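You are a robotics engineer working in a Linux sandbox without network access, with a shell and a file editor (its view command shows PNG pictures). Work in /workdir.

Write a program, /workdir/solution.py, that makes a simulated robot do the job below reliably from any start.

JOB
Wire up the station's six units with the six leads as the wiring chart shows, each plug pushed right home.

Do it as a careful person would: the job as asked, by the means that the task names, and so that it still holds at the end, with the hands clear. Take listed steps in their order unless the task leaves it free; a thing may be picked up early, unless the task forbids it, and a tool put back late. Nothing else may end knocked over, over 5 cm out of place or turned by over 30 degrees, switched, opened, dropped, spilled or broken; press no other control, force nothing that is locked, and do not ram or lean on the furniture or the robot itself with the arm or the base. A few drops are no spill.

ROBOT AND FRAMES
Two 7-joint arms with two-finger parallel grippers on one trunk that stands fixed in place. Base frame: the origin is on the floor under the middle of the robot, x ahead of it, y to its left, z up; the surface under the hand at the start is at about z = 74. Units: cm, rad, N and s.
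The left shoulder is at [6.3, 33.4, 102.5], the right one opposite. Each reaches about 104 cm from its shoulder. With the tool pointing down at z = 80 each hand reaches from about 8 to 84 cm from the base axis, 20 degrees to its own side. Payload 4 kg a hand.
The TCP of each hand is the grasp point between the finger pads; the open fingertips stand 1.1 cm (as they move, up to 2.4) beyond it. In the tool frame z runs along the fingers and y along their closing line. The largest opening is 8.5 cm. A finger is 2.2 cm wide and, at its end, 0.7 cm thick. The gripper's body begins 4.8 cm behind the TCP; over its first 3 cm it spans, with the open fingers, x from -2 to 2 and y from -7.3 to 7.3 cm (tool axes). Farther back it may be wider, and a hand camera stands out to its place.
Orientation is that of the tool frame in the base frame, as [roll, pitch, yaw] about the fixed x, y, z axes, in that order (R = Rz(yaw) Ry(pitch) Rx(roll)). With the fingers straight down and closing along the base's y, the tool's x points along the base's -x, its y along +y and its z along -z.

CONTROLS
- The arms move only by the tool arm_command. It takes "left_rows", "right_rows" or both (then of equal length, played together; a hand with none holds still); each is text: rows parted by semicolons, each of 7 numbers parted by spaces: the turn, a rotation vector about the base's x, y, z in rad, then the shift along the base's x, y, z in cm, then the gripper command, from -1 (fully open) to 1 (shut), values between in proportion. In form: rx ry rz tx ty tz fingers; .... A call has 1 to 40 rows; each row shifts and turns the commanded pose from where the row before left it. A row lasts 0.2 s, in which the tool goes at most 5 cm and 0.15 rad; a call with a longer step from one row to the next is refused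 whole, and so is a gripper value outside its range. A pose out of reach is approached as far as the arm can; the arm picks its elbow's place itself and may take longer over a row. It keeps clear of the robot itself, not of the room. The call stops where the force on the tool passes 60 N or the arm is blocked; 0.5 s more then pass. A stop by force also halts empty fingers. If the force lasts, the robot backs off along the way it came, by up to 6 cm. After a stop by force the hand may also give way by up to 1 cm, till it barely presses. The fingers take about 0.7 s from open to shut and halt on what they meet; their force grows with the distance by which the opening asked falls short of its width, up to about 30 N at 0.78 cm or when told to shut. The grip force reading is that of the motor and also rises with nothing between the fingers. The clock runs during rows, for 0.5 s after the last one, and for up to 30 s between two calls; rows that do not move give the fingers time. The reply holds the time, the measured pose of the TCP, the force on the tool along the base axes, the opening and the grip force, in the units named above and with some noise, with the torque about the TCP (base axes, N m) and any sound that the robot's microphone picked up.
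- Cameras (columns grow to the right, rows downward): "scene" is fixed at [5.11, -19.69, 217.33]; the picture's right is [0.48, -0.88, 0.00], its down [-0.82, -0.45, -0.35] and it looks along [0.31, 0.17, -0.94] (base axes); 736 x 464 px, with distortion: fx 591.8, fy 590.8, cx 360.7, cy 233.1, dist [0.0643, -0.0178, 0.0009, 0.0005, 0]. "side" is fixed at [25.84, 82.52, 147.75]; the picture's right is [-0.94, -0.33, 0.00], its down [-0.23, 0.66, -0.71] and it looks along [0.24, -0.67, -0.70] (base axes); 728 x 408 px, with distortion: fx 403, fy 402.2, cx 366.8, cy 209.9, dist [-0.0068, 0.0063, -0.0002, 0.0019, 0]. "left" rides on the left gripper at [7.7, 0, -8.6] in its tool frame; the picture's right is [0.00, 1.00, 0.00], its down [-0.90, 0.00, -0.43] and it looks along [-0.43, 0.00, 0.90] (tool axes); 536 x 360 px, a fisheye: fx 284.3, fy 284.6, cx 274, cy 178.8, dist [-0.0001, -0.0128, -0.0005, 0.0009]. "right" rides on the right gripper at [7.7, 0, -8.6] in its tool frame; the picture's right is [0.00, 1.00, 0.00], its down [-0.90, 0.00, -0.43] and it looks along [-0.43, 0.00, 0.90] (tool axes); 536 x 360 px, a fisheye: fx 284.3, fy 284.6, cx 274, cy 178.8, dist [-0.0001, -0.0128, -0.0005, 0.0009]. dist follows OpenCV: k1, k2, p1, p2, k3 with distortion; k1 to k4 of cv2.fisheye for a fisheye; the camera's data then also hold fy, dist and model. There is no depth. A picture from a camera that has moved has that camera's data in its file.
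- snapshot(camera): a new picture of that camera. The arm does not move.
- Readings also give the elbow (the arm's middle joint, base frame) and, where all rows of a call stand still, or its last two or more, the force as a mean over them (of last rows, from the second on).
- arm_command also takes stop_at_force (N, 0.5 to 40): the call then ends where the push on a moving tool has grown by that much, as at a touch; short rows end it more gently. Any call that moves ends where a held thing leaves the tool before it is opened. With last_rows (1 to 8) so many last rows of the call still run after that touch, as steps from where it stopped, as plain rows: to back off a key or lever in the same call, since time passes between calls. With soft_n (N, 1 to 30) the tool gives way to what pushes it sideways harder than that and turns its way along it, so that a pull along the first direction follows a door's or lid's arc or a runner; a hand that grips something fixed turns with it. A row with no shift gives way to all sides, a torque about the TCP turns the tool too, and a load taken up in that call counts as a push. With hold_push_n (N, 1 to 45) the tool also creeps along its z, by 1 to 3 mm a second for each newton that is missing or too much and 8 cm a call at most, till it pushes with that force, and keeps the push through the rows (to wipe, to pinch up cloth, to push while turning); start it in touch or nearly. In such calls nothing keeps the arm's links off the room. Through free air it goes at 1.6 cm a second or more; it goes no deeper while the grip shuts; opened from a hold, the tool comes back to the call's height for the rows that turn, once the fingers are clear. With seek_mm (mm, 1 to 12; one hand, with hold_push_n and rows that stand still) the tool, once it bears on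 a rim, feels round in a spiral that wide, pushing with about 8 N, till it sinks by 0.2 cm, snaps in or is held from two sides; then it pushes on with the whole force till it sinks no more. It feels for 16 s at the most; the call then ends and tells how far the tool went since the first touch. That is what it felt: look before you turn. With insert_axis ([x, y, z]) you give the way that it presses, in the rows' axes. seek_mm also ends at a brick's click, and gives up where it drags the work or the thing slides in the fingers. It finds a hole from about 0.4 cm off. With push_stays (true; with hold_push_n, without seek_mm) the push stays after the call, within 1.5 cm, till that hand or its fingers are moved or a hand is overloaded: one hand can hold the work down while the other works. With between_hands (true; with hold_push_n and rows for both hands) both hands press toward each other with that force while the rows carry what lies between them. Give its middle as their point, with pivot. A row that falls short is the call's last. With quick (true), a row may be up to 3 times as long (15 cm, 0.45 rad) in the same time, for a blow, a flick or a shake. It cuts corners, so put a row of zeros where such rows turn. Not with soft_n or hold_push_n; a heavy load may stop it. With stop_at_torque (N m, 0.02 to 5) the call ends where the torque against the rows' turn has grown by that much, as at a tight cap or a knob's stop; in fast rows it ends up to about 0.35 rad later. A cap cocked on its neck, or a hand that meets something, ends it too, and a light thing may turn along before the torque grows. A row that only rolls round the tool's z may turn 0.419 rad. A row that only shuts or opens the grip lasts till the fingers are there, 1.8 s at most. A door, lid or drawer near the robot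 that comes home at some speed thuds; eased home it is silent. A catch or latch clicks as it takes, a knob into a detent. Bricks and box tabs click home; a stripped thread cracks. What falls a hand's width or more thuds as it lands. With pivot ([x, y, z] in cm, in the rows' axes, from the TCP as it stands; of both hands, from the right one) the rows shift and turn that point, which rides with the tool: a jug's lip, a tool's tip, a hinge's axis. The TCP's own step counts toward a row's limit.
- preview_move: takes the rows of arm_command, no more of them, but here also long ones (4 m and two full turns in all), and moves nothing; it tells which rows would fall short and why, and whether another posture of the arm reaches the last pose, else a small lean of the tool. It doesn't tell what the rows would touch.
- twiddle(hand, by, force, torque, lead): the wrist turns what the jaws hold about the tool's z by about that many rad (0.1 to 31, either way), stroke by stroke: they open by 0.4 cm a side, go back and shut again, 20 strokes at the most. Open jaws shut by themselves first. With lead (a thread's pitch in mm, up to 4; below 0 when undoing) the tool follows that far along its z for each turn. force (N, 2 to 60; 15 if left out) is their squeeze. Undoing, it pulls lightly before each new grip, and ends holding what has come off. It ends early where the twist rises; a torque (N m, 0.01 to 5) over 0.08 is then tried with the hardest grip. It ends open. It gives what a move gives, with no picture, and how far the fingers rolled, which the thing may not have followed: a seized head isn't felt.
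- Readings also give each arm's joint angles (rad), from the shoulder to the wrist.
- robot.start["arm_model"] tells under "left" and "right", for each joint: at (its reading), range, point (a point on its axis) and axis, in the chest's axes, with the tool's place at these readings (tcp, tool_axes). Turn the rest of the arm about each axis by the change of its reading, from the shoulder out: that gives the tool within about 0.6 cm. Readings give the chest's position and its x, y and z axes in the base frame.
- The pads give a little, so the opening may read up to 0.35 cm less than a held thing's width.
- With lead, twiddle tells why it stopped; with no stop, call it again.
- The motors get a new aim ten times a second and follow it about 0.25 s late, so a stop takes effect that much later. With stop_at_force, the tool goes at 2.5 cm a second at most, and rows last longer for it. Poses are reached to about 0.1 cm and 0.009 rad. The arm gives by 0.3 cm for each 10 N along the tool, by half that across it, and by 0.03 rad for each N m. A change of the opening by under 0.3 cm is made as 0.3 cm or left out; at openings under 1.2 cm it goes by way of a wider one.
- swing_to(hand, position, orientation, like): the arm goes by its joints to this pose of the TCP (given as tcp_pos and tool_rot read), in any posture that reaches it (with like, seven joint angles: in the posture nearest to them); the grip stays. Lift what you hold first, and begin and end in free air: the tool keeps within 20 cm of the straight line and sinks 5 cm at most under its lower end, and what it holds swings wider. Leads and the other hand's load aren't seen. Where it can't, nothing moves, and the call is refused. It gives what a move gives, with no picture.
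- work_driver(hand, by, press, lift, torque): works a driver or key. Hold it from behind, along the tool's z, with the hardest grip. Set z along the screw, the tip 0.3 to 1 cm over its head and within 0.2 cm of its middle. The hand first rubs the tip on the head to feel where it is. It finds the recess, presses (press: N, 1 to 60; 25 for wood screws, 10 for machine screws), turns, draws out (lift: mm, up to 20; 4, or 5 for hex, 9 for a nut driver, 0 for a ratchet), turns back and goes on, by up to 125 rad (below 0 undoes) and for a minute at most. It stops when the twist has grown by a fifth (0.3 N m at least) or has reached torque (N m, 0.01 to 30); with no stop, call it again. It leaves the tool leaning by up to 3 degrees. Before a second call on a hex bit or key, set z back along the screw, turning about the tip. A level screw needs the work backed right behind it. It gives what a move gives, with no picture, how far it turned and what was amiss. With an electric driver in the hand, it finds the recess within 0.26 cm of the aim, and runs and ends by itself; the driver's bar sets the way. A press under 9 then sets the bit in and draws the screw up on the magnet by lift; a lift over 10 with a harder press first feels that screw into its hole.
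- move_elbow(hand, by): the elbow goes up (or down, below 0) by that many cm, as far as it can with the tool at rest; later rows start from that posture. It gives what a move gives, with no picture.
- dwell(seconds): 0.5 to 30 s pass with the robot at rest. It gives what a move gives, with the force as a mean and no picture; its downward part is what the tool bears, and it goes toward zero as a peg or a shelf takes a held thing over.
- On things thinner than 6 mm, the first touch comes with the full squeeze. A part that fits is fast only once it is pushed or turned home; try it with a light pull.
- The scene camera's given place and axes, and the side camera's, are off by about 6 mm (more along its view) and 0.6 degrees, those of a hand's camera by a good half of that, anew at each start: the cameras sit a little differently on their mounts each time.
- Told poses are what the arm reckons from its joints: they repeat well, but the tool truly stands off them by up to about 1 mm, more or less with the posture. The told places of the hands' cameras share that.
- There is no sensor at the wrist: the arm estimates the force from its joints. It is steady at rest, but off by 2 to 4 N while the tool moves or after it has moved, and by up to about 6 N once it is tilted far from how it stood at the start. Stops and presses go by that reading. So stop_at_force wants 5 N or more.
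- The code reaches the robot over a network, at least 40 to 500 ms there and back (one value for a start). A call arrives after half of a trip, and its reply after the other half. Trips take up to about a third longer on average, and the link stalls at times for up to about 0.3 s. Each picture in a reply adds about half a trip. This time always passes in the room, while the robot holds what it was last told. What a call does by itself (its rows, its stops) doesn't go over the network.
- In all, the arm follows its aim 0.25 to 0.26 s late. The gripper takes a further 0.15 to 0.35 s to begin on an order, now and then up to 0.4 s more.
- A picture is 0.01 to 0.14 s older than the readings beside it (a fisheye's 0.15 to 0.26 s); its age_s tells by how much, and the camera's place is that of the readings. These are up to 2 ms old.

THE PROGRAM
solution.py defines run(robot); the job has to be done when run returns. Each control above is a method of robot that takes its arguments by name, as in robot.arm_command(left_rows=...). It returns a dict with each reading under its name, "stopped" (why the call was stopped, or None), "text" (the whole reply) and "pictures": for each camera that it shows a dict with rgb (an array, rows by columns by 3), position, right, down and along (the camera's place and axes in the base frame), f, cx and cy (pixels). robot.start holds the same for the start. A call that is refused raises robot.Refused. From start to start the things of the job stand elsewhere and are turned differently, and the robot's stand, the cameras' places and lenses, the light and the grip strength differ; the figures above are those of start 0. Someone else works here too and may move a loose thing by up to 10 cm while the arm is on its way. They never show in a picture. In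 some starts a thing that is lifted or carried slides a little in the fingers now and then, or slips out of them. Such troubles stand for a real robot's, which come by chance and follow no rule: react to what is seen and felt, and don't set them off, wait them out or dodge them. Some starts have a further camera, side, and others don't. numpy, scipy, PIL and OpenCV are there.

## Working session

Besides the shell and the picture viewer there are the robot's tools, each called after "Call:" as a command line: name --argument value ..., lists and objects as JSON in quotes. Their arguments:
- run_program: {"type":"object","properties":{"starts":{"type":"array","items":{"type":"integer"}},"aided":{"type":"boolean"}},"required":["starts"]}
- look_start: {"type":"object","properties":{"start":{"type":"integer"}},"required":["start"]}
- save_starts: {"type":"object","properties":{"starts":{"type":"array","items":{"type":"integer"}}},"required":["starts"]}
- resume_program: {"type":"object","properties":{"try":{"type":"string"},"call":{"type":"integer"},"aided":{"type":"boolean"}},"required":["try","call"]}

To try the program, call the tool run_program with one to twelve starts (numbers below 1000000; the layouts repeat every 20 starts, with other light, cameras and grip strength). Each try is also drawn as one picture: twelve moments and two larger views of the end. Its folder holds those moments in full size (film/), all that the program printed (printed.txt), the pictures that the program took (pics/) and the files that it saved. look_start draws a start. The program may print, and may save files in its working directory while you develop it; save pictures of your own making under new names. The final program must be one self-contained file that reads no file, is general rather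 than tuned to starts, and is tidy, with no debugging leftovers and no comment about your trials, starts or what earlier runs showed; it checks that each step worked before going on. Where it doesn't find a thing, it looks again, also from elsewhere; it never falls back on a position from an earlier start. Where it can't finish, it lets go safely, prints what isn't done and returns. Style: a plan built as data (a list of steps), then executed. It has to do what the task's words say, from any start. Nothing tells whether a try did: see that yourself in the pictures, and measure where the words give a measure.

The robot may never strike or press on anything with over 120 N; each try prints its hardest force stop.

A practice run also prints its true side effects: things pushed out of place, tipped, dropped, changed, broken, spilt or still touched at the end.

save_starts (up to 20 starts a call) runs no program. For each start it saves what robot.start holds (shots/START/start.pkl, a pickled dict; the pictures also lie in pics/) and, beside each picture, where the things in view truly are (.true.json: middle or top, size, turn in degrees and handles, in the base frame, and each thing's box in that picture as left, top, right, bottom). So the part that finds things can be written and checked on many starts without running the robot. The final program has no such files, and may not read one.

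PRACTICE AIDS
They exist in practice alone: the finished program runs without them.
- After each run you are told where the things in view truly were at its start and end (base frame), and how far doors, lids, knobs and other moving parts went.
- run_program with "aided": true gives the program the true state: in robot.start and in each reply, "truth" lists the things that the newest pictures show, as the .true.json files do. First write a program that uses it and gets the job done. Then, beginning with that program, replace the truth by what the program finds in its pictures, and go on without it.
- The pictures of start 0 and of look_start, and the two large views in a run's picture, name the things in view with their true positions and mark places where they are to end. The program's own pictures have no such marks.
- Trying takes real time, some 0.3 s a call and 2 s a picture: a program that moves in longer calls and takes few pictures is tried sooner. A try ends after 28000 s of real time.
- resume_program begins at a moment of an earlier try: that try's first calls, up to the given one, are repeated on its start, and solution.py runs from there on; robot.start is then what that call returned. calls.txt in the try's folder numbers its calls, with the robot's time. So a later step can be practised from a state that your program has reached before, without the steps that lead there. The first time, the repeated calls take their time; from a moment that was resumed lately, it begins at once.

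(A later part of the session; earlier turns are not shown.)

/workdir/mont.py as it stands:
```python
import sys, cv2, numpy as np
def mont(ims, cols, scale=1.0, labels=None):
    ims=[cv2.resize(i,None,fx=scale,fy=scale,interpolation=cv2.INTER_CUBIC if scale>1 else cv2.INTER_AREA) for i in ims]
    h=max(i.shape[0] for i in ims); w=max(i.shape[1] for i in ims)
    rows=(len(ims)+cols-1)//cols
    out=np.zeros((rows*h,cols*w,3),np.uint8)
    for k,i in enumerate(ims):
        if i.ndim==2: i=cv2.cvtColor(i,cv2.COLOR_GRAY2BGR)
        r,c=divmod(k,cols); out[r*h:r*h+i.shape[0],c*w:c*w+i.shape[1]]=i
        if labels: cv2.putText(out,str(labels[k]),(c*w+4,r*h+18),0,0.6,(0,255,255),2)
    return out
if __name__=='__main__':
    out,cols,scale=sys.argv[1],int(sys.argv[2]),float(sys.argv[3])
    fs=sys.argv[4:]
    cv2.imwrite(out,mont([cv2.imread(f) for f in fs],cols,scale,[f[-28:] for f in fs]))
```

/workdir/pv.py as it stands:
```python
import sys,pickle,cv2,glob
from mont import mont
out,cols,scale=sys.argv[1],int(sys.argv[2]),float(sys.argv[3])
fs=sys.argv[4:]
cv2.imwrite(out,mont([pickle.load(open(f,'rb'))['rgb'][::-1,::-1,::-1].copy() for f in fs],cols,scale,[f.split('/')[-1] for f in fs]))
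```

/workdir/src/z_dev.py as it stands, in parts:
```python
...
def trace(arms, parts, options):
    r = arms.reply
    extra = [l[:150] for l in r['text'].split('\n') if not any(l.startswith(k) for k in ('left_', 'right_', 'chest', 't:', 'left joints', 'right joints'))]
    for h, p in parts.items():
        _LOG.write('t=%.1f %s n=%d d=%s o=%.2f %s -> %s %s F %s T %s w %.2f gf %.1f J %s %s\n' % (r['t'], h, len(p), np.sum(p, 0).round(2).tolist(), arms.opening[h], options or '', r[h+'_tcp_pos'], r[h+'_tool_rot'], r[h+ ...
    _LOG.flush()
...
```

```bash
cd /workdir; cat > tr.py <<'EOF'
import sys,re
for f in sys.argv[1:]:
    print('=====',f)
    for l in open(f+'/trace.txt'):
        l=l.rstrip()
        if l.startswith('t='):
            ex=l[l.rindex("] [")+2:] if l.endswith("[]") else l[l.index(' J ')+3:].split('] ',1)[1]
            if ex!='[]': print('    ',l[:18],re.search(r'w [-\d.]+ gf [\d.]+',l)[0],re.sub(r"; the commanded pose is now the meas[^']*|stopped in row \d+ \(\w+ hand\)","",ex)[:200])
        elif 'picture' in l: print(l.split()[1][:4],end=' ')
        else: print(l[:170])
EOF
python3 tr.py runs/006_start14 | sed 's/ size \[.*//' | head -230
```

```text
===== runs/006_start14
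p000 p001 p002 p003 p004 p005 p006 p007 p008 p009 [56.67188816 -1.50484856 73.99807094] 0.00010665464160503112 13 {'left': array([-0.35790442, -0.11606687,  0.18179067, -0.0055249 ,  0.00052277,
        0.00258348]), 'right': array([ 1.77729900e-01, -1.05142553e-02, -3.07308089e-01, -6.16480746e-04,
       -1.07857654e-04,  1.10043545e-03])}
p010 p011 ## yellow [([-10.7, 43.5, 0.7], np.float64(1.46), np.float64(0.82)), ([-12.6, 11.2, 0.7], np.float64(-1.6), np.float64(0.84))]
p012   over 0.94 err own [-0.13  0.07 -0.  ] yaw -0.01 pitch est 0.00 true tilt 90 ft [74.0, 75.4]
p013   flat 0.89 err own [-0.12  0.03 -0.  ] yaw -0.01 pitch est 0.00 true tilt 90 ft [74.0, 75.4]
  free 0.89 err own [-0.08  0.03 -0.09] yaw -0.01 pitch est 0.07 true tilt 90 ft [74.0, 75.4]
  grasp left ('CAMERA', 'NET') cost 0.00 lean 0.0 open 2.9
p014 p015   held err own [-0.15 -0.01  0.09] yaw -0.01 pitch est -0.00 true tilt 90 ft [77.3, 78.8]
     plain 1.1 (array([-1.24, -0.08,  0.13]), np.float64(-0.002)) [ 0.5  0.5 -0.9]
     plain 0.95 (array([-1.09, -0.1 ,  0.09]), np.float64(-0.002)) [ 0.4  0.2 -0.9]
     plain 0.8 (array([-0.96, -0.06,  0.07]), np.float64(-0.004)) [-0.5  0.3 -1.6]
     plain 0.65 (array([-0.84, -0.08,  0.08]), np.float64(-0.006)) [-2.6 -0.5  0. ]
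     plain 0.5 (array([-0.79, -0.07,  0.08]), np.float64(-0.006)) [-3.9 -0.4  0.3]
     plain 0.35 (array([-0.52, -0.05,  0.07]), np.float64(-0.006)) [-3.   0.1 -0.3]
     plain 0.2 (array([-0.49, -0.05,  0.07]), np.float64(-0.006)) [-4.5  0.1  0.1]
     plain 0.05 (array([-0.45, -0.03,  0.08]), np.float64(-0.008)) [-6.6  0.3  1. ]
     plain -0.1 (array([-0.42, -0.04,  0.08]), np.float64(-0.009)) [-7.9  1.2  1.5]
     plain -0.25 (array([-0.36, -0.05,  0.1 ]), np.float64(-0.011)) [-9.5  0.6  2. ]
     plain -0.4 (array([-0.32, -0.05,  0.1 ]), np.float64(-0.015)) [-11.4   0.7   2.9]
     plain -0.55 (array([-0.24, -0.04,  0.08]), np.float64(-0.016)) [-14.1   0.6   4.1]
  in 0 (array([-0.24, -0.04,  0.08]), np.float64(-0.016))
p016   seated 0.95 [-0.34 -0.07  0.  ] err own [0.18 0.09 0.1 ] yaw -0.03 pitch est 0.00 true tilt 91 ft [77.2, 78.7]
p017 p018 ## yellow [([-13.3, 13.6, 0.7], np.float64(-1.36), np.float64(0.86))]
p019   over 0.94 err own [-0.15 -0.15 -0.  ] yaw -0.01 pitch est 0.00 true tilt 90 ft [74.0, 75.4]
p020   flat 0.9 err own [-0.16 -0.12 -0.  ] yaw -0.01 pitch est 0.00 true tilt 90 ft [74.0, 75.4]
  free 0.91 err own [-0.1  -0.12 -0.27] yaw -0.00 pitch est 0.05 true tilt 90 ft [74.0, 75.4]
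  grasp left ('SWITCH', '1') cost 0.00 lean 0.0 open 2.9
p021 p022   held err own [-0.06 -0.1   0.08] yaw 0.01 pitch est 0.02 true tilt 90 ft [77.3, 78.7]
     t=92.8 left n=2 d= w 1.48 gf 29.4 ['the left tool went since the first touch: [0.94, -0.04, 0.06]', 'heard: snap', ': it sank and bears again, or is held from two sides']
  in 1 (array([ 0.28, -0.02,  0.08]), np.float64(-0.011))
p023   seated 0.94 [ 0.15 -0.14  0.  ] err own [-0.24 -0.   -0.  ] yaw 0.00 pitch est 0.00 true tilt 89 ft [77.3, 78.8]
p024 p025 ## green [([-7.2, -3.5, 0.6], np.float64(1.61), np.float64(0.82)), ([-4.8, -35.4, 0.6], np.float64(-1.45), np.float64(0.8))]
p026   over 0.93 err own [0.09 0.15 0.05] yaw 0.00 pitch est 0.00 true tilt 90 ft [74.0, 75.1]
p027   flat 0.9 err own [0.1  0.13 0.05] yaw 0.01 pitch est 0.00 true tilt 90 ft [74.0, 75.1]
  free 0.92 err own [ 0.12  0.13 -0.01] yaw 0.01 pitch est -0.19 true tilt 90 ft [74.0, 75.1]
  grasp right ('INTERFACE', 'TOOL') cost 0.02 lean 0.0 open 3.0999999999999996
p028 p029   held err own [ 0.11 -0.05  0.  ] yaw -0.00 pitch est 0.00 true tilt 90 ft [77.5, 78.6]
     t=121.0 right n=2  w 1.68 gf 30.2 ['the right tool went since the first touch: [0.85, 0.09, 0.17]', 'heard: snap', ': it sank and bears again, or is held from two sides']
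  in 2 (array([0.18, 0.01, 0.  ]), np.float64(-0.07))
p030   seated 0.94 [0.2  0.07 0.  ] err own [-0.04 -0.05 -0.09] yaw 0.00 pitch est 0.00 true tilt 88 ft [77.4, 78.7]
p031 p032 ## green [([-11.8, -21.9, 0.6], np.float64(-1.21), np.float64(0.82))]
p033   over 0.93 err own [ 0.01 -0.04  0.05] yaw 0.01 pitch est 0.00 true tilt 90 ft [74.0, 75.1]
p034   flat 0.89 err own [ 0.01 -0.06  0.05] yaw 0.01 pitch est 0.00 true tilt 90 ft [74.0, 75.1]
  free 0.91 err own [ 0.02 -0.06  0.04] yaw 0.01 pitch est -0.17 true tilt 90 ft [74.0, 75.1]
  grasp right ('DRIVER', 'DATA') cost 0.02 lean 0.0 open 3.0999999999999996
p035 p036   held err own [ 0.09  0.02 -0.07] yaw 0.01 pitch est -0.00 true tilt 90 ft [77.4, 78.5]
     plain 0.8 (array([-0.85, -0.02, -0.09]), np.float64(-0.002)) [-1.7 -0.9 -0.8]
     plain 0.65 (array([-0.74, -0.04, -0.05]), np.float64(-0.002)) [-2.7 -1.3 -0.2]
     plain 0.5 (array([-0.68, -0.05, -0.05]), np.float64(-0.004)) [-4.  -0.8 -0.2]
     plain 0.35 (array([-0.59, -0.03, -0.06]), np.float64(-0.006)) [-6.1 -1.2  1. ]
     plain 0.2 (array([-0.54, -0.03, -0.06]), np.float64(-0.007)) [-8.  -1.5  2.3]
     plain 0.05 (array([-0.43, -0.01, -0.07]), np.float64(-0.009)) [-9.6 -1.1  3. ]
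     plain -0.1 (array([-0.39, -0.01, -0.07]), np.float64(-0.011)) [-10.5  -1.7   3.8]
     plain -0.25 (array([-0.35, -0.03, -0.06]), np.float64(-0.013)) [-13.3  -1.2   4.4]
     plain -0.4 (array([-0.33, -0.03, -0.06]), np.float64(-0.013)) [-14.1  -1.3   4.4]
     plain -0.55 (array([-0.29, -0.01, -0.04]), np.float64(-0.016)) [-16.6  -1.1   5.4]
  in 0 (array([-0.29, -0.01, -0.04]), np.float64(-0.016))
p037   seated 0.93 [-0.32  0.36  0.  ] err own [ 0.38 -0.29 -0.  ] yaw 0.14 pitch est 0.00 true tilt 90 ft [77.4, 78.6]
p038 p039 ## white [([-19.5, 40.7, 0.7], np.float64(1.63), np.float64(0.86)), ([-17.6, 7.7, 0.7], np.float64(-1.5), np.float64(0.88))]
p040   over 0.93 err own [-0.17 -0.12 -0.  ] yaw 0.01 pitch est 0.00 true tilt 90 ft [74.0, 75.4]
p041   flat 0.91 err own [-0.15 -0.11 -0.  ] yaw 0.01 pitch est 0.00 true tilt 90 ft [74.0, 75.4]
  free 0.91 err own [-0.14 -0.11  0.09] yaw 0.01 pitch est 0.05 true tilt 90 ft [74.0, 75.4]
  grasp left ('INTERFACE', 'NET') cost 0.00 lean 0.0 open 2.9
p042 p043   held err own [-0.07 -0.1  -0.06] yaw 0.02 pitch est -0.00 true tilt 90 ft [77.3, 78.7]
     t=176.9 left n=2 d w 1.48 gf 30.0 ['the left tool went since the first touch: [0.99, 0.0, 0.06]', 'heard: snap', ': it sank and bears again, or is held from two sides']
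  in 1 (array([ 0.17, -0.02, -0.01]), np.float64(-0.027))
p044   seated 0.93 [ 0.06 -0.03  0.  ] err own [-0.22 -0.03 -0.03] yaw 0.00 pitch est 0.00 true tilt 89 ft [77.3, 78.8]
p045 p046 ## white [([-19.5, 34.5, 0.7], np.float64(1.85), np.float64(0.82))]
p047   over 0.88 err own [ 0.15  0.02 -0.  ] yaw 0.00 pitch est 0.00 true tilt 90 ft [74.0, 75.4]
p048   flat 0.85 err own [ 0.16 -0.04 -0.  ] yaw 0.01 pitch est 0.00 true tilt 90 ft [74.0, 75.4]
  free 0.86 err own [ 0.09 -0.05  0.26] yaw 0.01 pitch est -0.01 true tilt 90 ft [74.0, 75.4]
  grasp left ('SWITCH', '3') cost 0.00 lean 0.0 open 2.9
p049 p050   held err own [ 0.19 -0.06 -0.14] yaw -0.02 pitch est -0.00 true tilt 88 ft [77.1, 78.6]
     t=204.2 left n=2 d w 1.48 gf 29.6 ['the left tool went since the first touch: [1.21, -0.07, 0.23]', 'heard: snap', ': it sank and bears again, or is held from two sides']
  in 2 (array([ 0.49, -0.05,  0.  ]), np.float64(-0.042))
p051   seated 0.94 [ 0.15 -0.    0.  ] err own [-0.23 -0.02 -0.13] yaw 0.00 pitch est 0.00 true tilt 88 ft [77.3, 78.9]
p052 p053 ## orange [([-13.3, -1.0, 0.6], np.float64(1.37), np.float64(0.89)), ([-19.8, -32.2, 0.6], np.float64(-1.78), np.float64(0.89))]
p054   over 0.9 err own [ 0.05 -0.07 -0.  ] yaw -0.00 pitch est 0.00 true tilt 90 ft [74.0, 75.2]
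p055   flat 0.85 err own [-0.02 -0.11 -0.  ] yaw 0.00 pitch est 0.00 true tilt 90 ft [74.0, 75.2]
  free 0.89 err own [ 0.05 -0.12 -0.23] yaw -0.01 pitch est -0.19 true tilt 90 ft [74.0, 75.2]
  grasp right ('DRIVER', 'DC') cost 0.30 lean 0.0 open 2.0
     t=218.5 right n=4  w 1.96 gf 0.1 [": the force on the tool changed by as much as was asked; the commanded pose now lies on the row's line, as far along as t"]
p056 p057   held err own [-0.15 -0.05 -0.12] yaw 0.01 pitch est 0.00 true tilt 90 ft [77.4, 78.7]
     plain 0.8 (array([-0.95, -0.  , -0.06]), np.float64(-0.002)) [-0.5 -0.5 -1.5]
     plain 0.65 (array([-0.87, -0.01, -0.08]), np.float64(-0.004)) [-2.6 -0.4 -1.9]
     plain 0.5 (array([-0.75, -0.03, -0.06]), np.float64(-0.006)) [-4.7  0.2 -1.4]
     plain 0.35 (array([-0.7 , -0.03, -0.06]), np.float64(-0.007)) [-5.9  0.7 -1.4]
     plain 0.2 (array([-0.66, -0.03, -0.07]), np.float64(-0.009)) [-7.3 -0.2 -0.8]
     plain 0.05 (array([-0.53, -0.03, -0.08]), np.float64(-0.007)) [-9.1  0.1  1.3]
     plain -0.1 (array([-0.51, -0.03, -0.08]), np.float64(-0.011)) [-10.1  -0.2   0.9]
     plain -0.25 (array([-0.46, -0.03, -0.06]), np.float64(-0.011)) [-12.7  -0.6   3. ]
     plain -0.4 (array([-0.41, -0.03, -0.05]), np.float64(-0.013)) [-14.9  -1.6   3.8]
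     t=234.8 right n=1  w 1.20 gf 29.6 ['heard: snap']
     plain -0.55 (array([ 0.03, -0.  , -0.08]), np.float64(-0.009)) [-11.4  -1.2   1.5]
  in 0 (array([ 0.03, -0.  , -0.08]), np.float64(-0.009))
p058   seated 0.93 [0.15 0.01 0.  ] err own [-0.17  0.02 -0.01] yaw 0.00 pitch est 0.00 true tilt 90 ft [77.4, 78.7]
p059 p060 ## orange [([-13.7, -1.9, 0.6], np.float64(1.34), np.float64(0.89))]
p061   over 0.91 err own [ 0.09  0.03 -0.  ] yaw 0.02 pitch est 0.00 true tilt 90 ft [74.0, 75.2]
p062   flat 0.89 err own [ 0.08  0.05 -0.  ] yaw 0.01 pitch est 0.00 true tilt 90 ft [74.0, 75.2]
  free 0.9 err own [ 0.12  0.05 -0.08] yaw 0.01 pitch est -0.16 true tilt 90 ft [74.0, 75.2]
  grasp right ('SUPPLY', '24 V') cost 0.00 lean 0.0 open 2.5999999999999996
p063 p064   held err own [0.15 0.02 0.08] yaw 0.01 pitch est 0.01 true tilt 90 ft [77.4, 78.7]
     t=274.9 right n=2  w 1.16 gf 30.0 ['the right tool went since the first touch: [0.34, -0.12, -0.01]']
  in 1 (array([-0.15, -0.03,  0.01]), np.float64(-0.004))
p065   seated 0.94 [-0.15 -0.03  0.  ] err own [0.32 0.   0.12] yaw 0.00 pitch est 0.00 true tilt 93 ft [77.0, 78.7]
p066 p067 ## red [([-24.2, 42.2, 0.6], np.float64(1.54), np.float64(0.88)), ([-25.3, 10.4, 0.6], np.float64(-1.61), np.float64(0.88))]
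p068   over 0.9 err own [-0.14 -0.13 -0.  ] yaw 0.00 pitch est 0.00 true tilt 90 ft [74.0, 75.2]
p069   flat 0.88 err own [-0.17 -0.12 -0.  ] yaw -0.00 pitch est 0.00 true tilt 90 ft [74.0, 75.2]
  free 0.89 err own [-0.12 -0.12 -0.2 ] yaw 0.00 pitch est -0.00 true tilt 90 ft [74.0, 75.2]
  grasp right ('SUPPLY', '12 V') cost 0.00 lean 0.0 open 2.5999999999999996
p070 p071   held err own [0.55 0.01 0.11] yaw -0.00 pitch est 0.02 true tilt 90 ft [77.4, 78.7]
     t=305.2 right n=2  w 1.20 gf 30.0 ['the right tool went since the first touch: [1.1, 0.72, 0.17]', 'heard: snap', ': it sank and bears again, or is held from two sides']
  in 2 (array([ 0.77, -0.  ,  0.15]), np.float64(-0.074))
p072   seated 0.94 [0.28 0.01 0.  ] err own [-0.1  -0.01 -0.07] yaw 0.00 pitch est 0.00 true tilt 88 ft [77.3, 78.9]
p073 p074 ## red [([-22.6, 13.5, 0.6], np.float64(2.0), np.float64(0.88))]
p075   over 0.9 err own [-0.1   0.07 -0.  ] yaw 0.00 pitch est 0.00 true tilt 90 ft [74.0, 75.3]
p076   flat 0.88 err own [-0.1   0.04 -0.  ] yaw -0.00 pitch est 0.00 true tilt 90 ft [74.0, 75.3]
  free 0.89 err own [-0.08  0.04 -0.13] yaw -0.00 pitch est 0.01 true tilt 90 ft [74.0, 75.3]
  grasp left ('INTERFACE', 'DC') cost 0.00 lean 0.0 open 2.5999999999999996
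p077 p078   held err own [ 0.11 -0.03 -0.08] yaw -0.01 pitch est 0.00 true tilt 90 ft [77.2, 78.5]
     plain 0.8 (array([-0.8 ,  0.08, -0.02]), np.float64(0.003)) [-0.2  0.7  0.1]
     plain 0.65 (array([-0.7 ,  0.  , -0.02]), np.float64(0.003)) [-0.3  0.2 -0.8]
     plain 0.5 (array([-0.69, -0.02,  0.01]), np.float64(0.003)) [-3.8 -0.5  1.2]
     plain 0.35 (array([-0.55, -0.02,  0.02]), np.float64(0.003)) [-4.2 -0.8  1.7]
     plain 0.2 (array([-0.46, -0.02, -0.01]), np.float64(0.0)) [-4.8 -0.4  2. ]
     plain 0.05 (array([-0.42, -0.02, -0.01]), np.float64(0.0)) [-5.9 -0.9  2.2]
     plain -0.1 (array([-0.42, -0.02, -0.01]), np.float64(-0.004)) [-8.3 -0.3  3.7]
     plain -0.25 (array([-0.3 , -0.01,  0.01]), np.float64(-0.004)) [-8.9  0.3  3.6]
     plain -0.4 (array([-0.25, -0.01,  0.02]), np.float64(-0.006)) [-10.9   0.7   3.8]
     plain -0.55 (array([-0.18, -0.01,  0.01]), np.float64(-0.007)) [-13.2   2.    5.4]
  in 0 (array([-0.18, -0.01,  0.01]), np.float64(-0.007))
p079   seated 0.94 [-0.23  0.04  0.  ] err own [ 0.32 -0.04  0.09] yaw 0.00 pitch est 0.00 true tilt 93 ft [77.0, 78.7]
p080 p081 ## black [([-26.6, -12.8, 0.6], np.float64(1.88), np.float64(0.82)), ([-17.4, -43.5, 0.6], np.float64(-1.29), np.float64(0.81))]
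p082   over 0.83 no truth
p083   flat 0.79 no truth
  free 0.82 no truth
  grasp right ('STOP LAMP', 'IN') cost 0.03 lean 0.0 open 2.5
p084 p085   held no truth
     t=361.7 right n=2  w 1.08 gf 29.7 ['the right tool went since the first touch: [1.02, 0.0, 0.01]', 'heard: snap', ': it sank and bears again, or is held from two sides']
  in 1 (array([-0.  , -0.03, -0.15]), np.float64(-0.032))
p086   seated 0.69 [0.26 0.03 0.  ] no truth
p087 p088 ## black [([-24.8, -19.5, 0.6], np.float64(2.11), np.float64(0.81))]
p089   over 0.82 no truth
p090   flat 0.81 no truth
  free 0.82 no truth
  grasp right ('DRIVER', 'STOP') cost 0.03 lean 0.0 open 2.5
p091 p092   held no truth
     t=391.1 right n=2  w 1.08 gf 29.7 ['the right tool went since the first touch: [1.23, 0.03, 0.1]', 'heard: snap', ': it sank and bears again, or is held from two sides']
  in 2 (array([ 0.29, -0.04, -0.04]), np.float64(-0.089))
p093   seated 0.54 [ 0.3  -0.02  0.  ] no truth
p094 p095 
```

```bash
cd /workdir; python3 tr.py runs/006_start{2,4,9} | sed 's/ size \[.*//; s/np.float64//g; s/ err own//; s/pitch est/pe/; s/true tilt/tt/; s/it sank and bears again, or is held from two sides/SANK/; s/the \w* tool went since the first touch/went/; s/the force on the tool changed.*/FORCE/' | grep -v "plain\|  over \|  free \|seated\|array(\[.*e-0\|grasp .* cost 0.0" | cut -c1-150
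```

```text
===== runs/006_start2
p000 p001 p002 p003 p004 p005 p006 p007 p008 p009 [56.81419086 -1.4142248  73.9987154 ] 6.343852426632553e-06 13 {'left': array([ 0.08646923, -0.50507
        4.11048728e-03, -2.81954159e-03])}
p010 p011 ## yellow [([-11.6, 32.9, 0.7], (1.47), (0.86)), ([-10.4, 1.5, 0.7], (-1.47), (0.85))]
p013   flat 0.92 [-0.07 -0.08 -0.1 ] yaw 0.00 pe 0.00 tt 87 ft [73.9, 75.6]
p014 p015   held [-0.19 -0.02  0.06] yaw 0.00 pe 0.00 tt 87 ft [77.3, 78.9]
  in 0 (array([-0.52, -0.11,  0.18]), (-0.016))
p017 p018 ## yellow [([-11.7, 12.2, 0.7], (-1.26), (0.89))]
p020   flat 0.94 [-0.28  0.07 -0.  ] yaw 0.00 pe 0.00 tt 90 ft [74.0, 75.4]
  no grasp {'cord': 118, 'seat': 44}
p021 p022 ## green [([-5.0, -2.1, 0.5], (1.28), (0.81)), ([-12.7, -33.2, 0.6], (-1.79), (0.84))]
  no grasp {'row': 72}
p024   flat 0.92 [-0.03  0.08  0.05] yaw 0.01 pe 0.00 tt 90 ft [74.0, 75.1]
p025 p026   held [0.08 0.02 0.14] yaw 0.00 pe 0.00 tt 91 ft [77.4, 78.6]
     t=128.8 right n=2  w 1.68 gf 26.4 ['went: [0.74, -0.05, 0.08]', 'heard: snap', ': SANK']
  in 1 (array([-0.01, -0.07,  0.13]), (-0.037))
p028 p029 ## green [([-5.3, -1.8, 0.5], (0.72), (0.85))]
p031   flat 0.88 [ 0.1  -0.02  0.05] yaw 0.00 pe 0.00 tt 90 ft [74.0, 75.1]
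p032 p033   held [ 0.1   0.02 -0.01] yaw -0.01 pe 0.00 tt 90 ft [77.4, 78.5]
     t=165.1 right n=2  w 1.68 gf 25.7 ['went: [0.67, -0.03, 0.42]', ': SANK']
  in 2 (array([-0.39, -0.06,  0.14]), (-0.163))
p035 p036 ## white [([-15.7, 41.8, 0.7], (1.64), (0.82)), ([-13.0, 9.4, 0.7], (-1.53), (0.85))]
p038   flat 0.91 [-0.26  0.03 -0.  ] yaw -0.01 pe 0.00 tt 90 ft [74.0, 75.4]
  no grasp {'cord': 110, 'seat': 52}
p040   flat 0.89 [-0.   -0.13 -0.  ] yaw -0.00 pe 0.00 tt 90 ft [74.0, 75.4]
     t=193.8 left n=4 d w 2.87 gf 0.1 [": FORCE
p041   BAD WIDTH
p042 p043 ## white [([-16.0, 42.0, 0.7], (1.64), (0.83)), ([-12.9, 9.4, 0.7], (-1.51), (0.82))]
p045   flat 0.92 [-0.25  0.06 -0.  ] yaw -0.01 pe 0.00 tt 90 ft [74.0, 75.4]
  no grasp {'cord': 110, 'seat': 52}
p047   flat 0.9 [ 0.02 -0.06 -0.  ] yaw 0.01 pe 0.00 tt 90 ft [74.0, 75.4]
p048 p049   held [-0.03  0.01 -0.02] yaw 0.00 pe 0.00 tt 90 ft [77.3, 78.7]
     t=244.7 left n=1 d w 1.48 gf 25.7 ['heard: snap']
  in 0 (array([ 0.13, -0.06, -0.04]), (-0.009))
p051 p052 ## white [([-12.6, 9.4, 0.7], (-1.53), (0.87))]
p054   flat 0.76 [-0.26  0.1  -0.3 ] yaw 0.03 pe 0.00 tt 90 ft [74.0, 76.0]
  no grasp {'cord': 110, 'seat': 52}
p055 p056 ## orange [([-17.1, -0.6, 0.6], (1.43), (0.89)), ([-22.2, -32.1, 0.6], (-1.73), (0.89))]
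p058   flat 0.9 [-0.1   0.06 -0.  ] yaw 0.00 pe 0.00 tt 90 ft [74.0, 75.2]
p059 p060   held [-0.04 -0.   -0.06] yaw 0.01 pe -0.00 tt 90 ft [77.4, 78.6]
     t=292.3 right n=2  w 1.19 gf 25.5 ['went: [0.81, -0.04, -0.01]', 'heard: snap', ': SANK']
  in 1 (array([ 0.05, -0.09, -0.1 ]), (-0.032))
p062 p063 ## orange [([-17.7, -2.3, 0.6], (1.52), (0.89))]
p065   flat 0.89 [ 0.07  0.03 -0.  ] yaw 0.00 pe 0.00 tt 90 ft [74.0, 75.2]
p066 p067   held [ 0.13 -0.04 -0.08] yaw -0.01 pe -0.00 tt 90 ft [77.4, 78.6]
     t=325.7 right n=2  w 1.19 gf 25.7 ['went: [0.99, 0.0, 0.1]', 'heard: snap', ': SANK']
  in 2 (array([ 0.15, -0.09, -0.2 ]), (-0.109))
p069 p070 ## red [([-21.9, 35.7, 0.6], (1.5), (0.88)), ([-24.1, 3.9, 0.6], (-1.64), (0.88))]
p072   flat 0.9 [-0.02  0.06 -0.  ] yaw -0.00 pe 0.00 tt 90 ft [74.0, 75.2]
p073 p074   held [-0.14  0.03 -0.08] yaw -0.01 pe -0.00 tt 89 ft [77.4, 78.7]
     t=361.5 right n=1  w 1.19 gf 26.3 ['heard: snap']
  in 0 (array([-0.14, -0.05,  0.03]), (-0.016))
p076 p077 ## red [([-21.3, 14.7, 0.6], (1.96), (0.89))]
p079   flat 0.9 [-0.05 -0.09 -0.  ] yaw 0.00 pe 0.00 tt 90 ft [74.0, 75.3]
p080 p081   held [ 0.1  -0.02  0.23] yaw -0.01 pe 0.00 tt 90 ft [77.4, 78.7]
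     t=397.6 left n=2 d w 1.19 gf 26.3 ['went: [0.87, -0.05, 0.01]', 'heard: snap', ': SANK']
  in 1 (array([ 0.15, -0.06,  0.18]), (-0.02))
p083 p084 ## black [([-30.5, -9.2, 0.6], (1.68), (0.83)), ([-15.6, -15.6, 0.6], (1.76), (0.79))]
p086   flat 0.79 no truth
  grasp right ('STOP LAMP', 'IN') cost 0.33 lean 0.0 open 1.9000000000000001
     t=415.7 right n=4  w 1.88 gf 0.1 [": FORCE
p087   BAD WIDTH
p088 p089 ## black [([-30.6, 19.8, 0.5], (1.65), (0.69)), ([-15.3, -15.5, 0.5], (1.73), (0.8))]
p091   flat 0.79 no truth
  no grasp {'cord': 34, 'seat': 14}
p093 p094 ===== runs/006_start4
       -3.24168064e-03,  8.80855364e-04]), 'right': array([-0.41649389, -0.44781602,  0.14480368,  0.00684448,  0.00217129,
        0.00170538])}
p010 p011 ## yellow [([-7.3, 37.0, 0.7], (1.46), (0.82)), ([-9.3, 4.8, 0.7], (-1.59), (0.81))]
p013   flat 0.91 [-0.14  0.08 -0.  ] yaw 0.00 pe 0.00 tt 90 ft [74.0, 75.4]
p014 p015   held [-0.25  0.02  0.09] yaw -0.02 pe 0.00 tt 90 ft [77.2, 78.6]
  in 0 (array([-1.29, -0.09, -0.16]), (-0.034))
p017 p018 ## yellow [([-11.9, 13.2, 0.7], (-1.26), (0.87))]
p020   flat 0.9 [-0.09  0.01 -0.  ] yaw -0.01 pe 0.00 tt 90 ft [74.0, 75.4]
     t=87.7 left n=4 d= w 2.89 gf 0.3 [": FORCE
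p021   BAD WIDTH
p022 p023 ## yellow [([-12.6, 12.8, 0.7], (-1.3), (0.86))]
p025   flat 0.92 [-0.09 -0.02 -0.  ] yaw 0.01 pe 0.00 tt 90 ft [74.0, 75.4]
p026 p027   held [-0.18  0.07  0.06] yaw -0.00 pe 0.01 tt 90 ft [77.3, 78.7]
     t=116.6 left n=2 d w 1.48 gf 37.2 ['went: [0.95, 0.03, 0.06]', 'heard: snap', ': SANK']
  in 1 (array([0.08, 0.11, 0.08]), (-0.023))
p029 p030 ## green [([-10.5, -2.2, 0.5], (1.61), (0.82)), ([-8.1, -34.3, 0.6], (-1.47), (0.81))]
p032   flat 0.87 [-0.08 -0.02  0.05] yaw -0.00 pe 0.00 tt 90 ft [74.0, 75.1]
p033 p034   held [ 0.08 -0.04 -0.1 ] yaw -0.00 pe -0.01 tt 90 ft [77.4, 78.6]
     t=143.7 right n=2  w 1.68 gf 36.8 ['went: [0.82, 0.01, 0.19]', 'heard: snap', ': SANK']
  in 2 (array([ 0.02, -0.03, -0.03]), (-0.089))
p036 p037 ## green [([-10.4, -22.6, 0.6], (-1.18), (0.84))]
p039   flat 0.9 [0.09 0.03 0.05] yaw -0.02 pe 0.00 tt 90 ft [74.0, 75.1]
  no grasp {'cord': 58, 'seat': 14}
p040 p041 ## white [([-21.2, 35.7, 0.7], (1.72), (0.87)), ([-16.6, 3.3, 0.7], (-1.49), (0.88))]
p043   flat 0.91 [-0.13  0.03 -0.  ] yaw -0.00 pe 0.00 tt 90 ft [74.0, 75.4]
  no grasp {'cord': 110, 'seat': 52}
p045   flat 0.89 [ 0.08  0.   -0.  ] yaw -0.01 pe 0.00 tt 90 ft [74.0, 75.4]
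p046 p047   held [ 0.06 -0.03  0.02] yaw -0.01 pe -0.00 tt 90 ft [77.2, 78.7]
  in 0 (array([-0.22,  0.04,  0.09]), (-0.014))
p049 p050 ## white [([-16.3, 1.7, 0.7], (-1.11), (0.87))]
p052   flat 0.91 [-0.08  0.09 -0.  ] yaw 0.00 pe 0.00 tt 90 ft [74.0, 75.4]
  grasp right ('INTERFACE', 'NET') cost 0.30 lean 0.0 open 2.3
     t=212.2 right n=4  w 2.26 gf 0.1 [": FORCE
p053 p054   held [ 0.29 -0.    1.04] yaw 0.01 pe 0.01 tt 90 ft [76.3, 77.7]
     t=233.8 right n=2  w 1.48 gf 36.9 ['went: [1.63, -0.08, -0.2]', ': SANK']
  in 1 (array([ 0.87, -0.1 , -0.26]), (-0.006))
p056 p057 ## orange [([-23.8, 5.2, 0.6], (1.91), (0.89)), ([-18.7, -26.3, 0.6], (-1.47), (0.88))]
p059   flat 0.87 [ 0.14  0.06 -0.  ] yaw -0.00 pe 0.00 tt 90 ft [74.0, 75.2]
p060 p061   held [ 0.05 -0.01 -0.04] yaw 0.00 pe 0.00 tt 90 ft [77.3, 78.6]
     t=261.0 right n=2  w 1.21 gf 37.2 ['went: [0.9, -0.05, 0.08]', 'heard: snap', ': SANK']
  in 2 (array([ 0.13,  0.04, -0.18]), (-0.084))
p063 p064 ## orange [([-22.3, -4.0, 0.6], (2.0), (0.9))]
p066   flat 0.9 [-0.06  0.01 -0.  ] yaw 0.00 pe 0.00 tt 90 ft [73.9, 75.3]
  no grasp {'cord': 52, 'seat': 20, 'reach': 6}
p067 p068 ## red [([-22.8, 27.3, 0.6], (1.85), (0.87)), ([-19.8, -4.0, 0.6], (-1.6), (0.89))]
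p070   flat 0.92 [ 0.06  0.09 -0.  ] yaw 3.14 pe 0.00 tt 90 ft [74.0, 75.2]
  no grasp {'cord': 54, 'seat': 24}
p072   flat 0.89 [-0.08  0.03 -0.  ] yaw 3.13 pe 0.00 tt 90 ft [74.0, 75.2]
p073 p074   held [-0.03 -0.01  0.04] yaw 3.13 pe -0.00 tt 90 ft [77.3, 78.6]
     t=315.9 right n=1  w 1.21 gf 36.7 ['heard: snap']
  in 0 (array([-0.  , -0.02, -0.03]), (-0.013))
p076 p077 ## red [([-19.8, -7.4, 0.6], (-1.25), (0.88))]
p079   flat 0.9 [-0.    0.02 -0.  ] yaw -3.14 pe 0.00 tt 90 ft [73.8, 75.4]
  no grasp {'cord': 54, 'seat': 24}
p080 p081 ## black [([-13.7, -14.8, 0.5], (1.65), (0.77)), ([-10.7, -46.9, 0.6], (-1.47), (0.78))]
p083   flat 0.77 no truth
p084 p085   held no truth
     t=355.7 right n=2  w 1.09 gf 37.0 ['went: [1.04, 0.02, 0.02]', 'heard: snap', ': SANK']
  in 1 (array([ 0.23,  0.05, -0.13]), (-0.009))
p087 p088 ## black [([-14.1, -15.7, 0.5], (1.33), (0.75))]
p090   flat 0.62 no truth
  no grasp {'cord': 34, 'seat': 14}
p091 p092 ===== runs/006_start9
        3.01310144e-03, -1.00375045e-03])}
p010 p011 ## yellow [([-6.6, 40.4, 0.7], (1.44), (0.83)), ([-8.8, 8.1, 0.7], (-1.59), (0.83))]
p013   flat 0.87 [-0.15  0.1  -0.  ] yaw -0.00 pe 0.00 tt 90 ft [74.0, 75.4]
p014 p015   held [-0.16 -0.02  0.03] yaw -0.00 pe 0.00 tt 90 ft [77.3, 78.7]
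  in 0 (array([-1.13, -0.02, -0.36]), (-0.037))
p017 p018 ## yellow [([-10.7, 13.8, 0.7], (-1.17), (0.88))]
p020   flat 0.88 [-0.27  0.36 -0.  ] yaw -0.00 pe 0.00 tt 90 ft [74.0, 75.4]
     t=77.3 left n=4 d= w 2.89 gf 0.2 [": FORCE
p021   BAD WIDTH
p022 p023 ## yellow [([-11.2, 13.8, 0.7], (-1.21), (0.86))]
p025   flat 0.93 [-0.26  0.26 -0.  ] yaw -0.00 pe 0.00 tt 90 ft [74.0, 75.4]
p026 p027   held [-0.11 -0.    0.14] yaw -0.00 pe -0.00 tt 90 ft [77.3, 78.8]
     t=106.8 left n=2 d w 1.52 gf 24.4 ['went: [1.36, -0.25, 0.1]', 'heard: snap', ': SANK']
  in 1 (array([ 0.04, -0.28,  0.12]), (-0.027))
p029 p030 ## green [([-9.7, -9.2, 0.6], (1.69), (0.81)), ([-4.6, -41.0, 0.5], (-1.36), (0.82))]
p032   flat 0.91 [-0.04 -0.07  0.05] yaw 0.00 pe 0.00 tt 90 ft [74.0, 75.1]
p033 p034   held [0.04 0.02 0.04] yaw -0.00 pe -0.01 tt 90 ft [77.4, 78.6]
     t=135.4 right n=2  w 1.67 gf 25.4 ['went: [0.94, -0.03, 0.19]', 'heard: snap', ': SANK']
  in 2 (array([ 0.12, -0.14,  0.03]), (-0.095))
p036 p037 ## green [([-12.4, -22.9, 0.5], (-1.41), (0.84))]
p039   flat 0.87 [-0.17 -0.03  0.05] yaw -0.00 pe 0.00 tt 90 ft [74.0, 75.1]
p040 p041   held [-0.25  0.05 -0.03] yaw 0.01 pe -0.01 tt 90 ft [77.4, 78.5]
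     t=163.1 right n=1  w 1.71 gf 24.7 ['heard: snap']
  in 0 (array([-0.18, -0.02, -0.04]), (-0.018))
p043 p044 ## white [([-21.1, 43.0, 0.7], (1.76), (0.86)), ([-14.5, 10.5, 0.7], (-1.36), (0.89))]
p046   flat 0.93 [-0.2   0.01 -0.  ] yaw 0.01 pe 0.00 tt 90 ft [74.0, 75.4]
p047 p048   held [-0.3   0.04 -0.1 ] yaw 0.02 pe 0.01 tt 91 ft [77.3, 78.7]
     t=192.9 right n=2  w 1.52 gf 24.6 ['went: [1.33, -0.39, 0.1]', 'heard: snap', ': SANK']
  in 1 (array([-0.06, -0.19, -0.09]), (-0.004))
p050 p051 ## white [([-20.0, 34.0, 0.7], (1.89), (0.85))]
p053   flat 0.89 [-0.03  0.06 -0.  ] yaw 0.00 pe 0.00 tt 90 ft [74.0, 75.4]
  grasp left ('SWITCH', '3') cost 0.30 lean 0.0 open 2.3
p054 p055   held [-0.11  0.04 -0.05] yaw -0.00 pe -0.00 tt 89 ft [77.1, 78.5]
     t=222.3 left n=2 d w 1.52 gf 25.1 ['went: [1.1, -0.06, 0.06]', 'heard: snap', ': SANK']
  in 2 (array([ 0.16, -0.22, -0.11]), (-0.062))
p057 p058 ## orange [([-17.7, -5.0, 0.6], (1.69), (0.89)), ([-14.0, -36.9, 0.6], (-1.46), (0.9))]
p060   flat 0.9 [-0.08 -0.05 -0.  ] yaw 0.00 pe 0.00 tt 90 ft [74.0, 75.2]
p061 p062   held [-0.2   0.05 -0.15] yaw -0.01 pe 0.00 tt 91 ft [77.4, 78.7]
     t=252.5 right n=1  w 1.22 gf 25.1 ['heard: snap']
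  in 0 (array([-0.04, -0.06, -0.13]), (-0.009))
p064 p065 ## orange [([-14.1, -36.8, 0.6], (-1.42), (0.91))]
p067   flat 0.85 [-0.11  0.   -0.  ] yaw -0.01 pe 0.00 tt 90 ft [74.0, 75.2]
  no grasp {'cord': 60, 'seat': 18}
p068 p069 ## red [([-21.6, 29.8, 0.6], (1.59), (0.88)), ([-21.2, -2.2, 0.6], (-1.56), (0.88))]
p071   flat 0.9 [-0.24 -0.01 -0.  ] yaw -0.01 pe 0.00 tt 90 ft [74.0, 75.2]
p072 p073   held [-0.32 -0.06 -0.01] yaw 0.00 pe 0.01 tt 90 ft [77.2, 78.5]
     t=292.1 right n=2  w 1.22 gf 25.0 ['went: [0.9, -0.06, 0.02]', 'heard: snap', ': SANK']
  in 1 (array([ 0.02, -0.1 , -0.12]), (-0.013))
p075 p076 ## red [([-20.4, 15.1, 0.6], (1.91), (0.89))]
p078   flat 0.88 [ 0.   -0.04 -0.  ] yaw -0.01 pe 0.00 tt 90 ft [74.0, 75.3]
p079 p080   held [ 0.1  -0.02 -0.01] yaw 0.00 pe 0.00 tt 91 ft [77.2, 78.6]
     t=325.4 right n=2  w 1.22 gf 25.0 ['went: [1.52, -0.42, 0.13]', 'heard: snap', ': SANK']
  in 2 (array([ 0.41, -0.17, -0.29]), (-0.17))
p082 p083 ## black [([-30.6, 25.1, 0.5], (1.65), (0.83)), ([-23.3, -13.3, 0.6], (1.92), (0.81))]
p085   flat 0.83 no truth
p086 p087   held no truth
     t=358.8 right n=1  w 1.06 gf 25.1 ['heard: snap']
  in 0 (array([-0.11,  0.02, -0.15]), (-0.02))
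p089 p090 ## black [([-30.6, 17.9, 0.5], (-1.64), (0.82))]
p092 p093 
```

```bash
cd /workdir; grep -h "force on the tool changed" runs/006_start*/trace.txt | cut -c1-230; python3 pv.py v/a.png 4 0.9 runs/006_start2/p0{20,38,54,91}* runs/006_start4/p0{39,43,66,70,79,90}* runs/006_start9/p067* runs/006_start4/p054*; python3 pv.py v/b.png 2 1.3 runs/006_start2/p09[34]* runs/006_start4/p09[12]* runs/006_start9/p09[23]*
```

```text
t=218.5 right n=4 d=[0.0, -0.0, -0.0, 0.0, 0.0, -1.5] o=2.00 {'stop_at_force': 8} -> [37.84, -33.08, 76.54] [-3.138, 0.106, 1.37] F [-1.3, 0.2, 1.6] T [0.02, -0.24, 0.0] w 1.96 gf 0.1 J [-0.2, 0.6, -0.4, 2.2, -2.3, -0.5, -2.6] ["s
t=193.8 left n=4 d=[0.0, 0.0, -0.0, 0.0, 0.0, -1.5] o=2.90 {'stop_at_force': 8} -> [42.19, 39.09, 77.84] [-3.14, 0.122, -1.461] F [1.2, 0.1, 2.0] T [0.04, 0.16, 0.16] w 2.87 gf 0.1 J [-0.3, 0.6, -0.3, 2.1, -2.5, -0.5, -2.2] ["stop
t=415.7 right n=4 d=[0.0, 0.0, 0.0, 0.0, 0.0, -1.5] o=1.90 {'stop_at_force': 8} -> [42.0, -17.66, 77.3] [3.135, 0.11, -1.377] F [-0.8, -0.7, -1.5] T [0.13, 0.07, 0.04] w 1.88 gf 0.1 J [-0.4, 1.1, -1.3, 2.0, -1.9, -1.0, 0.3] ["stop
t=87.7 left n=4 d=[-0.0, 0.0, 0.0, 0.0, 0.0, -1.5] o=2.90 {'stop_at_force': 8} -> [46.77, -2.66, 77.93] [-3.138, 0.129, 1.869] F [-0.8, -0.2, 0.9] T [0.04, 0.02, 0.02] w 2.89 gf 0.3 J [0.1, 1.1, -1.0, 1.6, -2.1, -0.9, -0.2] ["stop
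t=212.2 right n=4 d=[0.0, -0.0, 0.0, 0.0, 0.0, -1.5] o=2.30 {'stop_at_force': 8} -> [40.9, -14.17, 77.65] [3.14, 0.108, 2.039] F [-0.1, 0.3, 0.2] T [0.04, 0.1, 0.05] w 2.26 gf 0.1 J [0.2, 0.7, -0.6, 2.0, -2.3, -0.7, -2.5] ["stoppe
t=77.3 left n=4 d=[-0.0, 0.0, -0.0, 0.0, 0.0, -1.5] o=2.90 {'stop_at_force': 8} -> [57.69, -1.67, 77.91] [-3.136, 0.136, 1.949] F [-1.0, 1.0, 2.2] T [-0.2, 0.07, 0.15] w 2.89 gf 0.2 J [0.1, 1.2, -1.0, 1.3, -2.2, -1.1, 0.1] ["stopp
```

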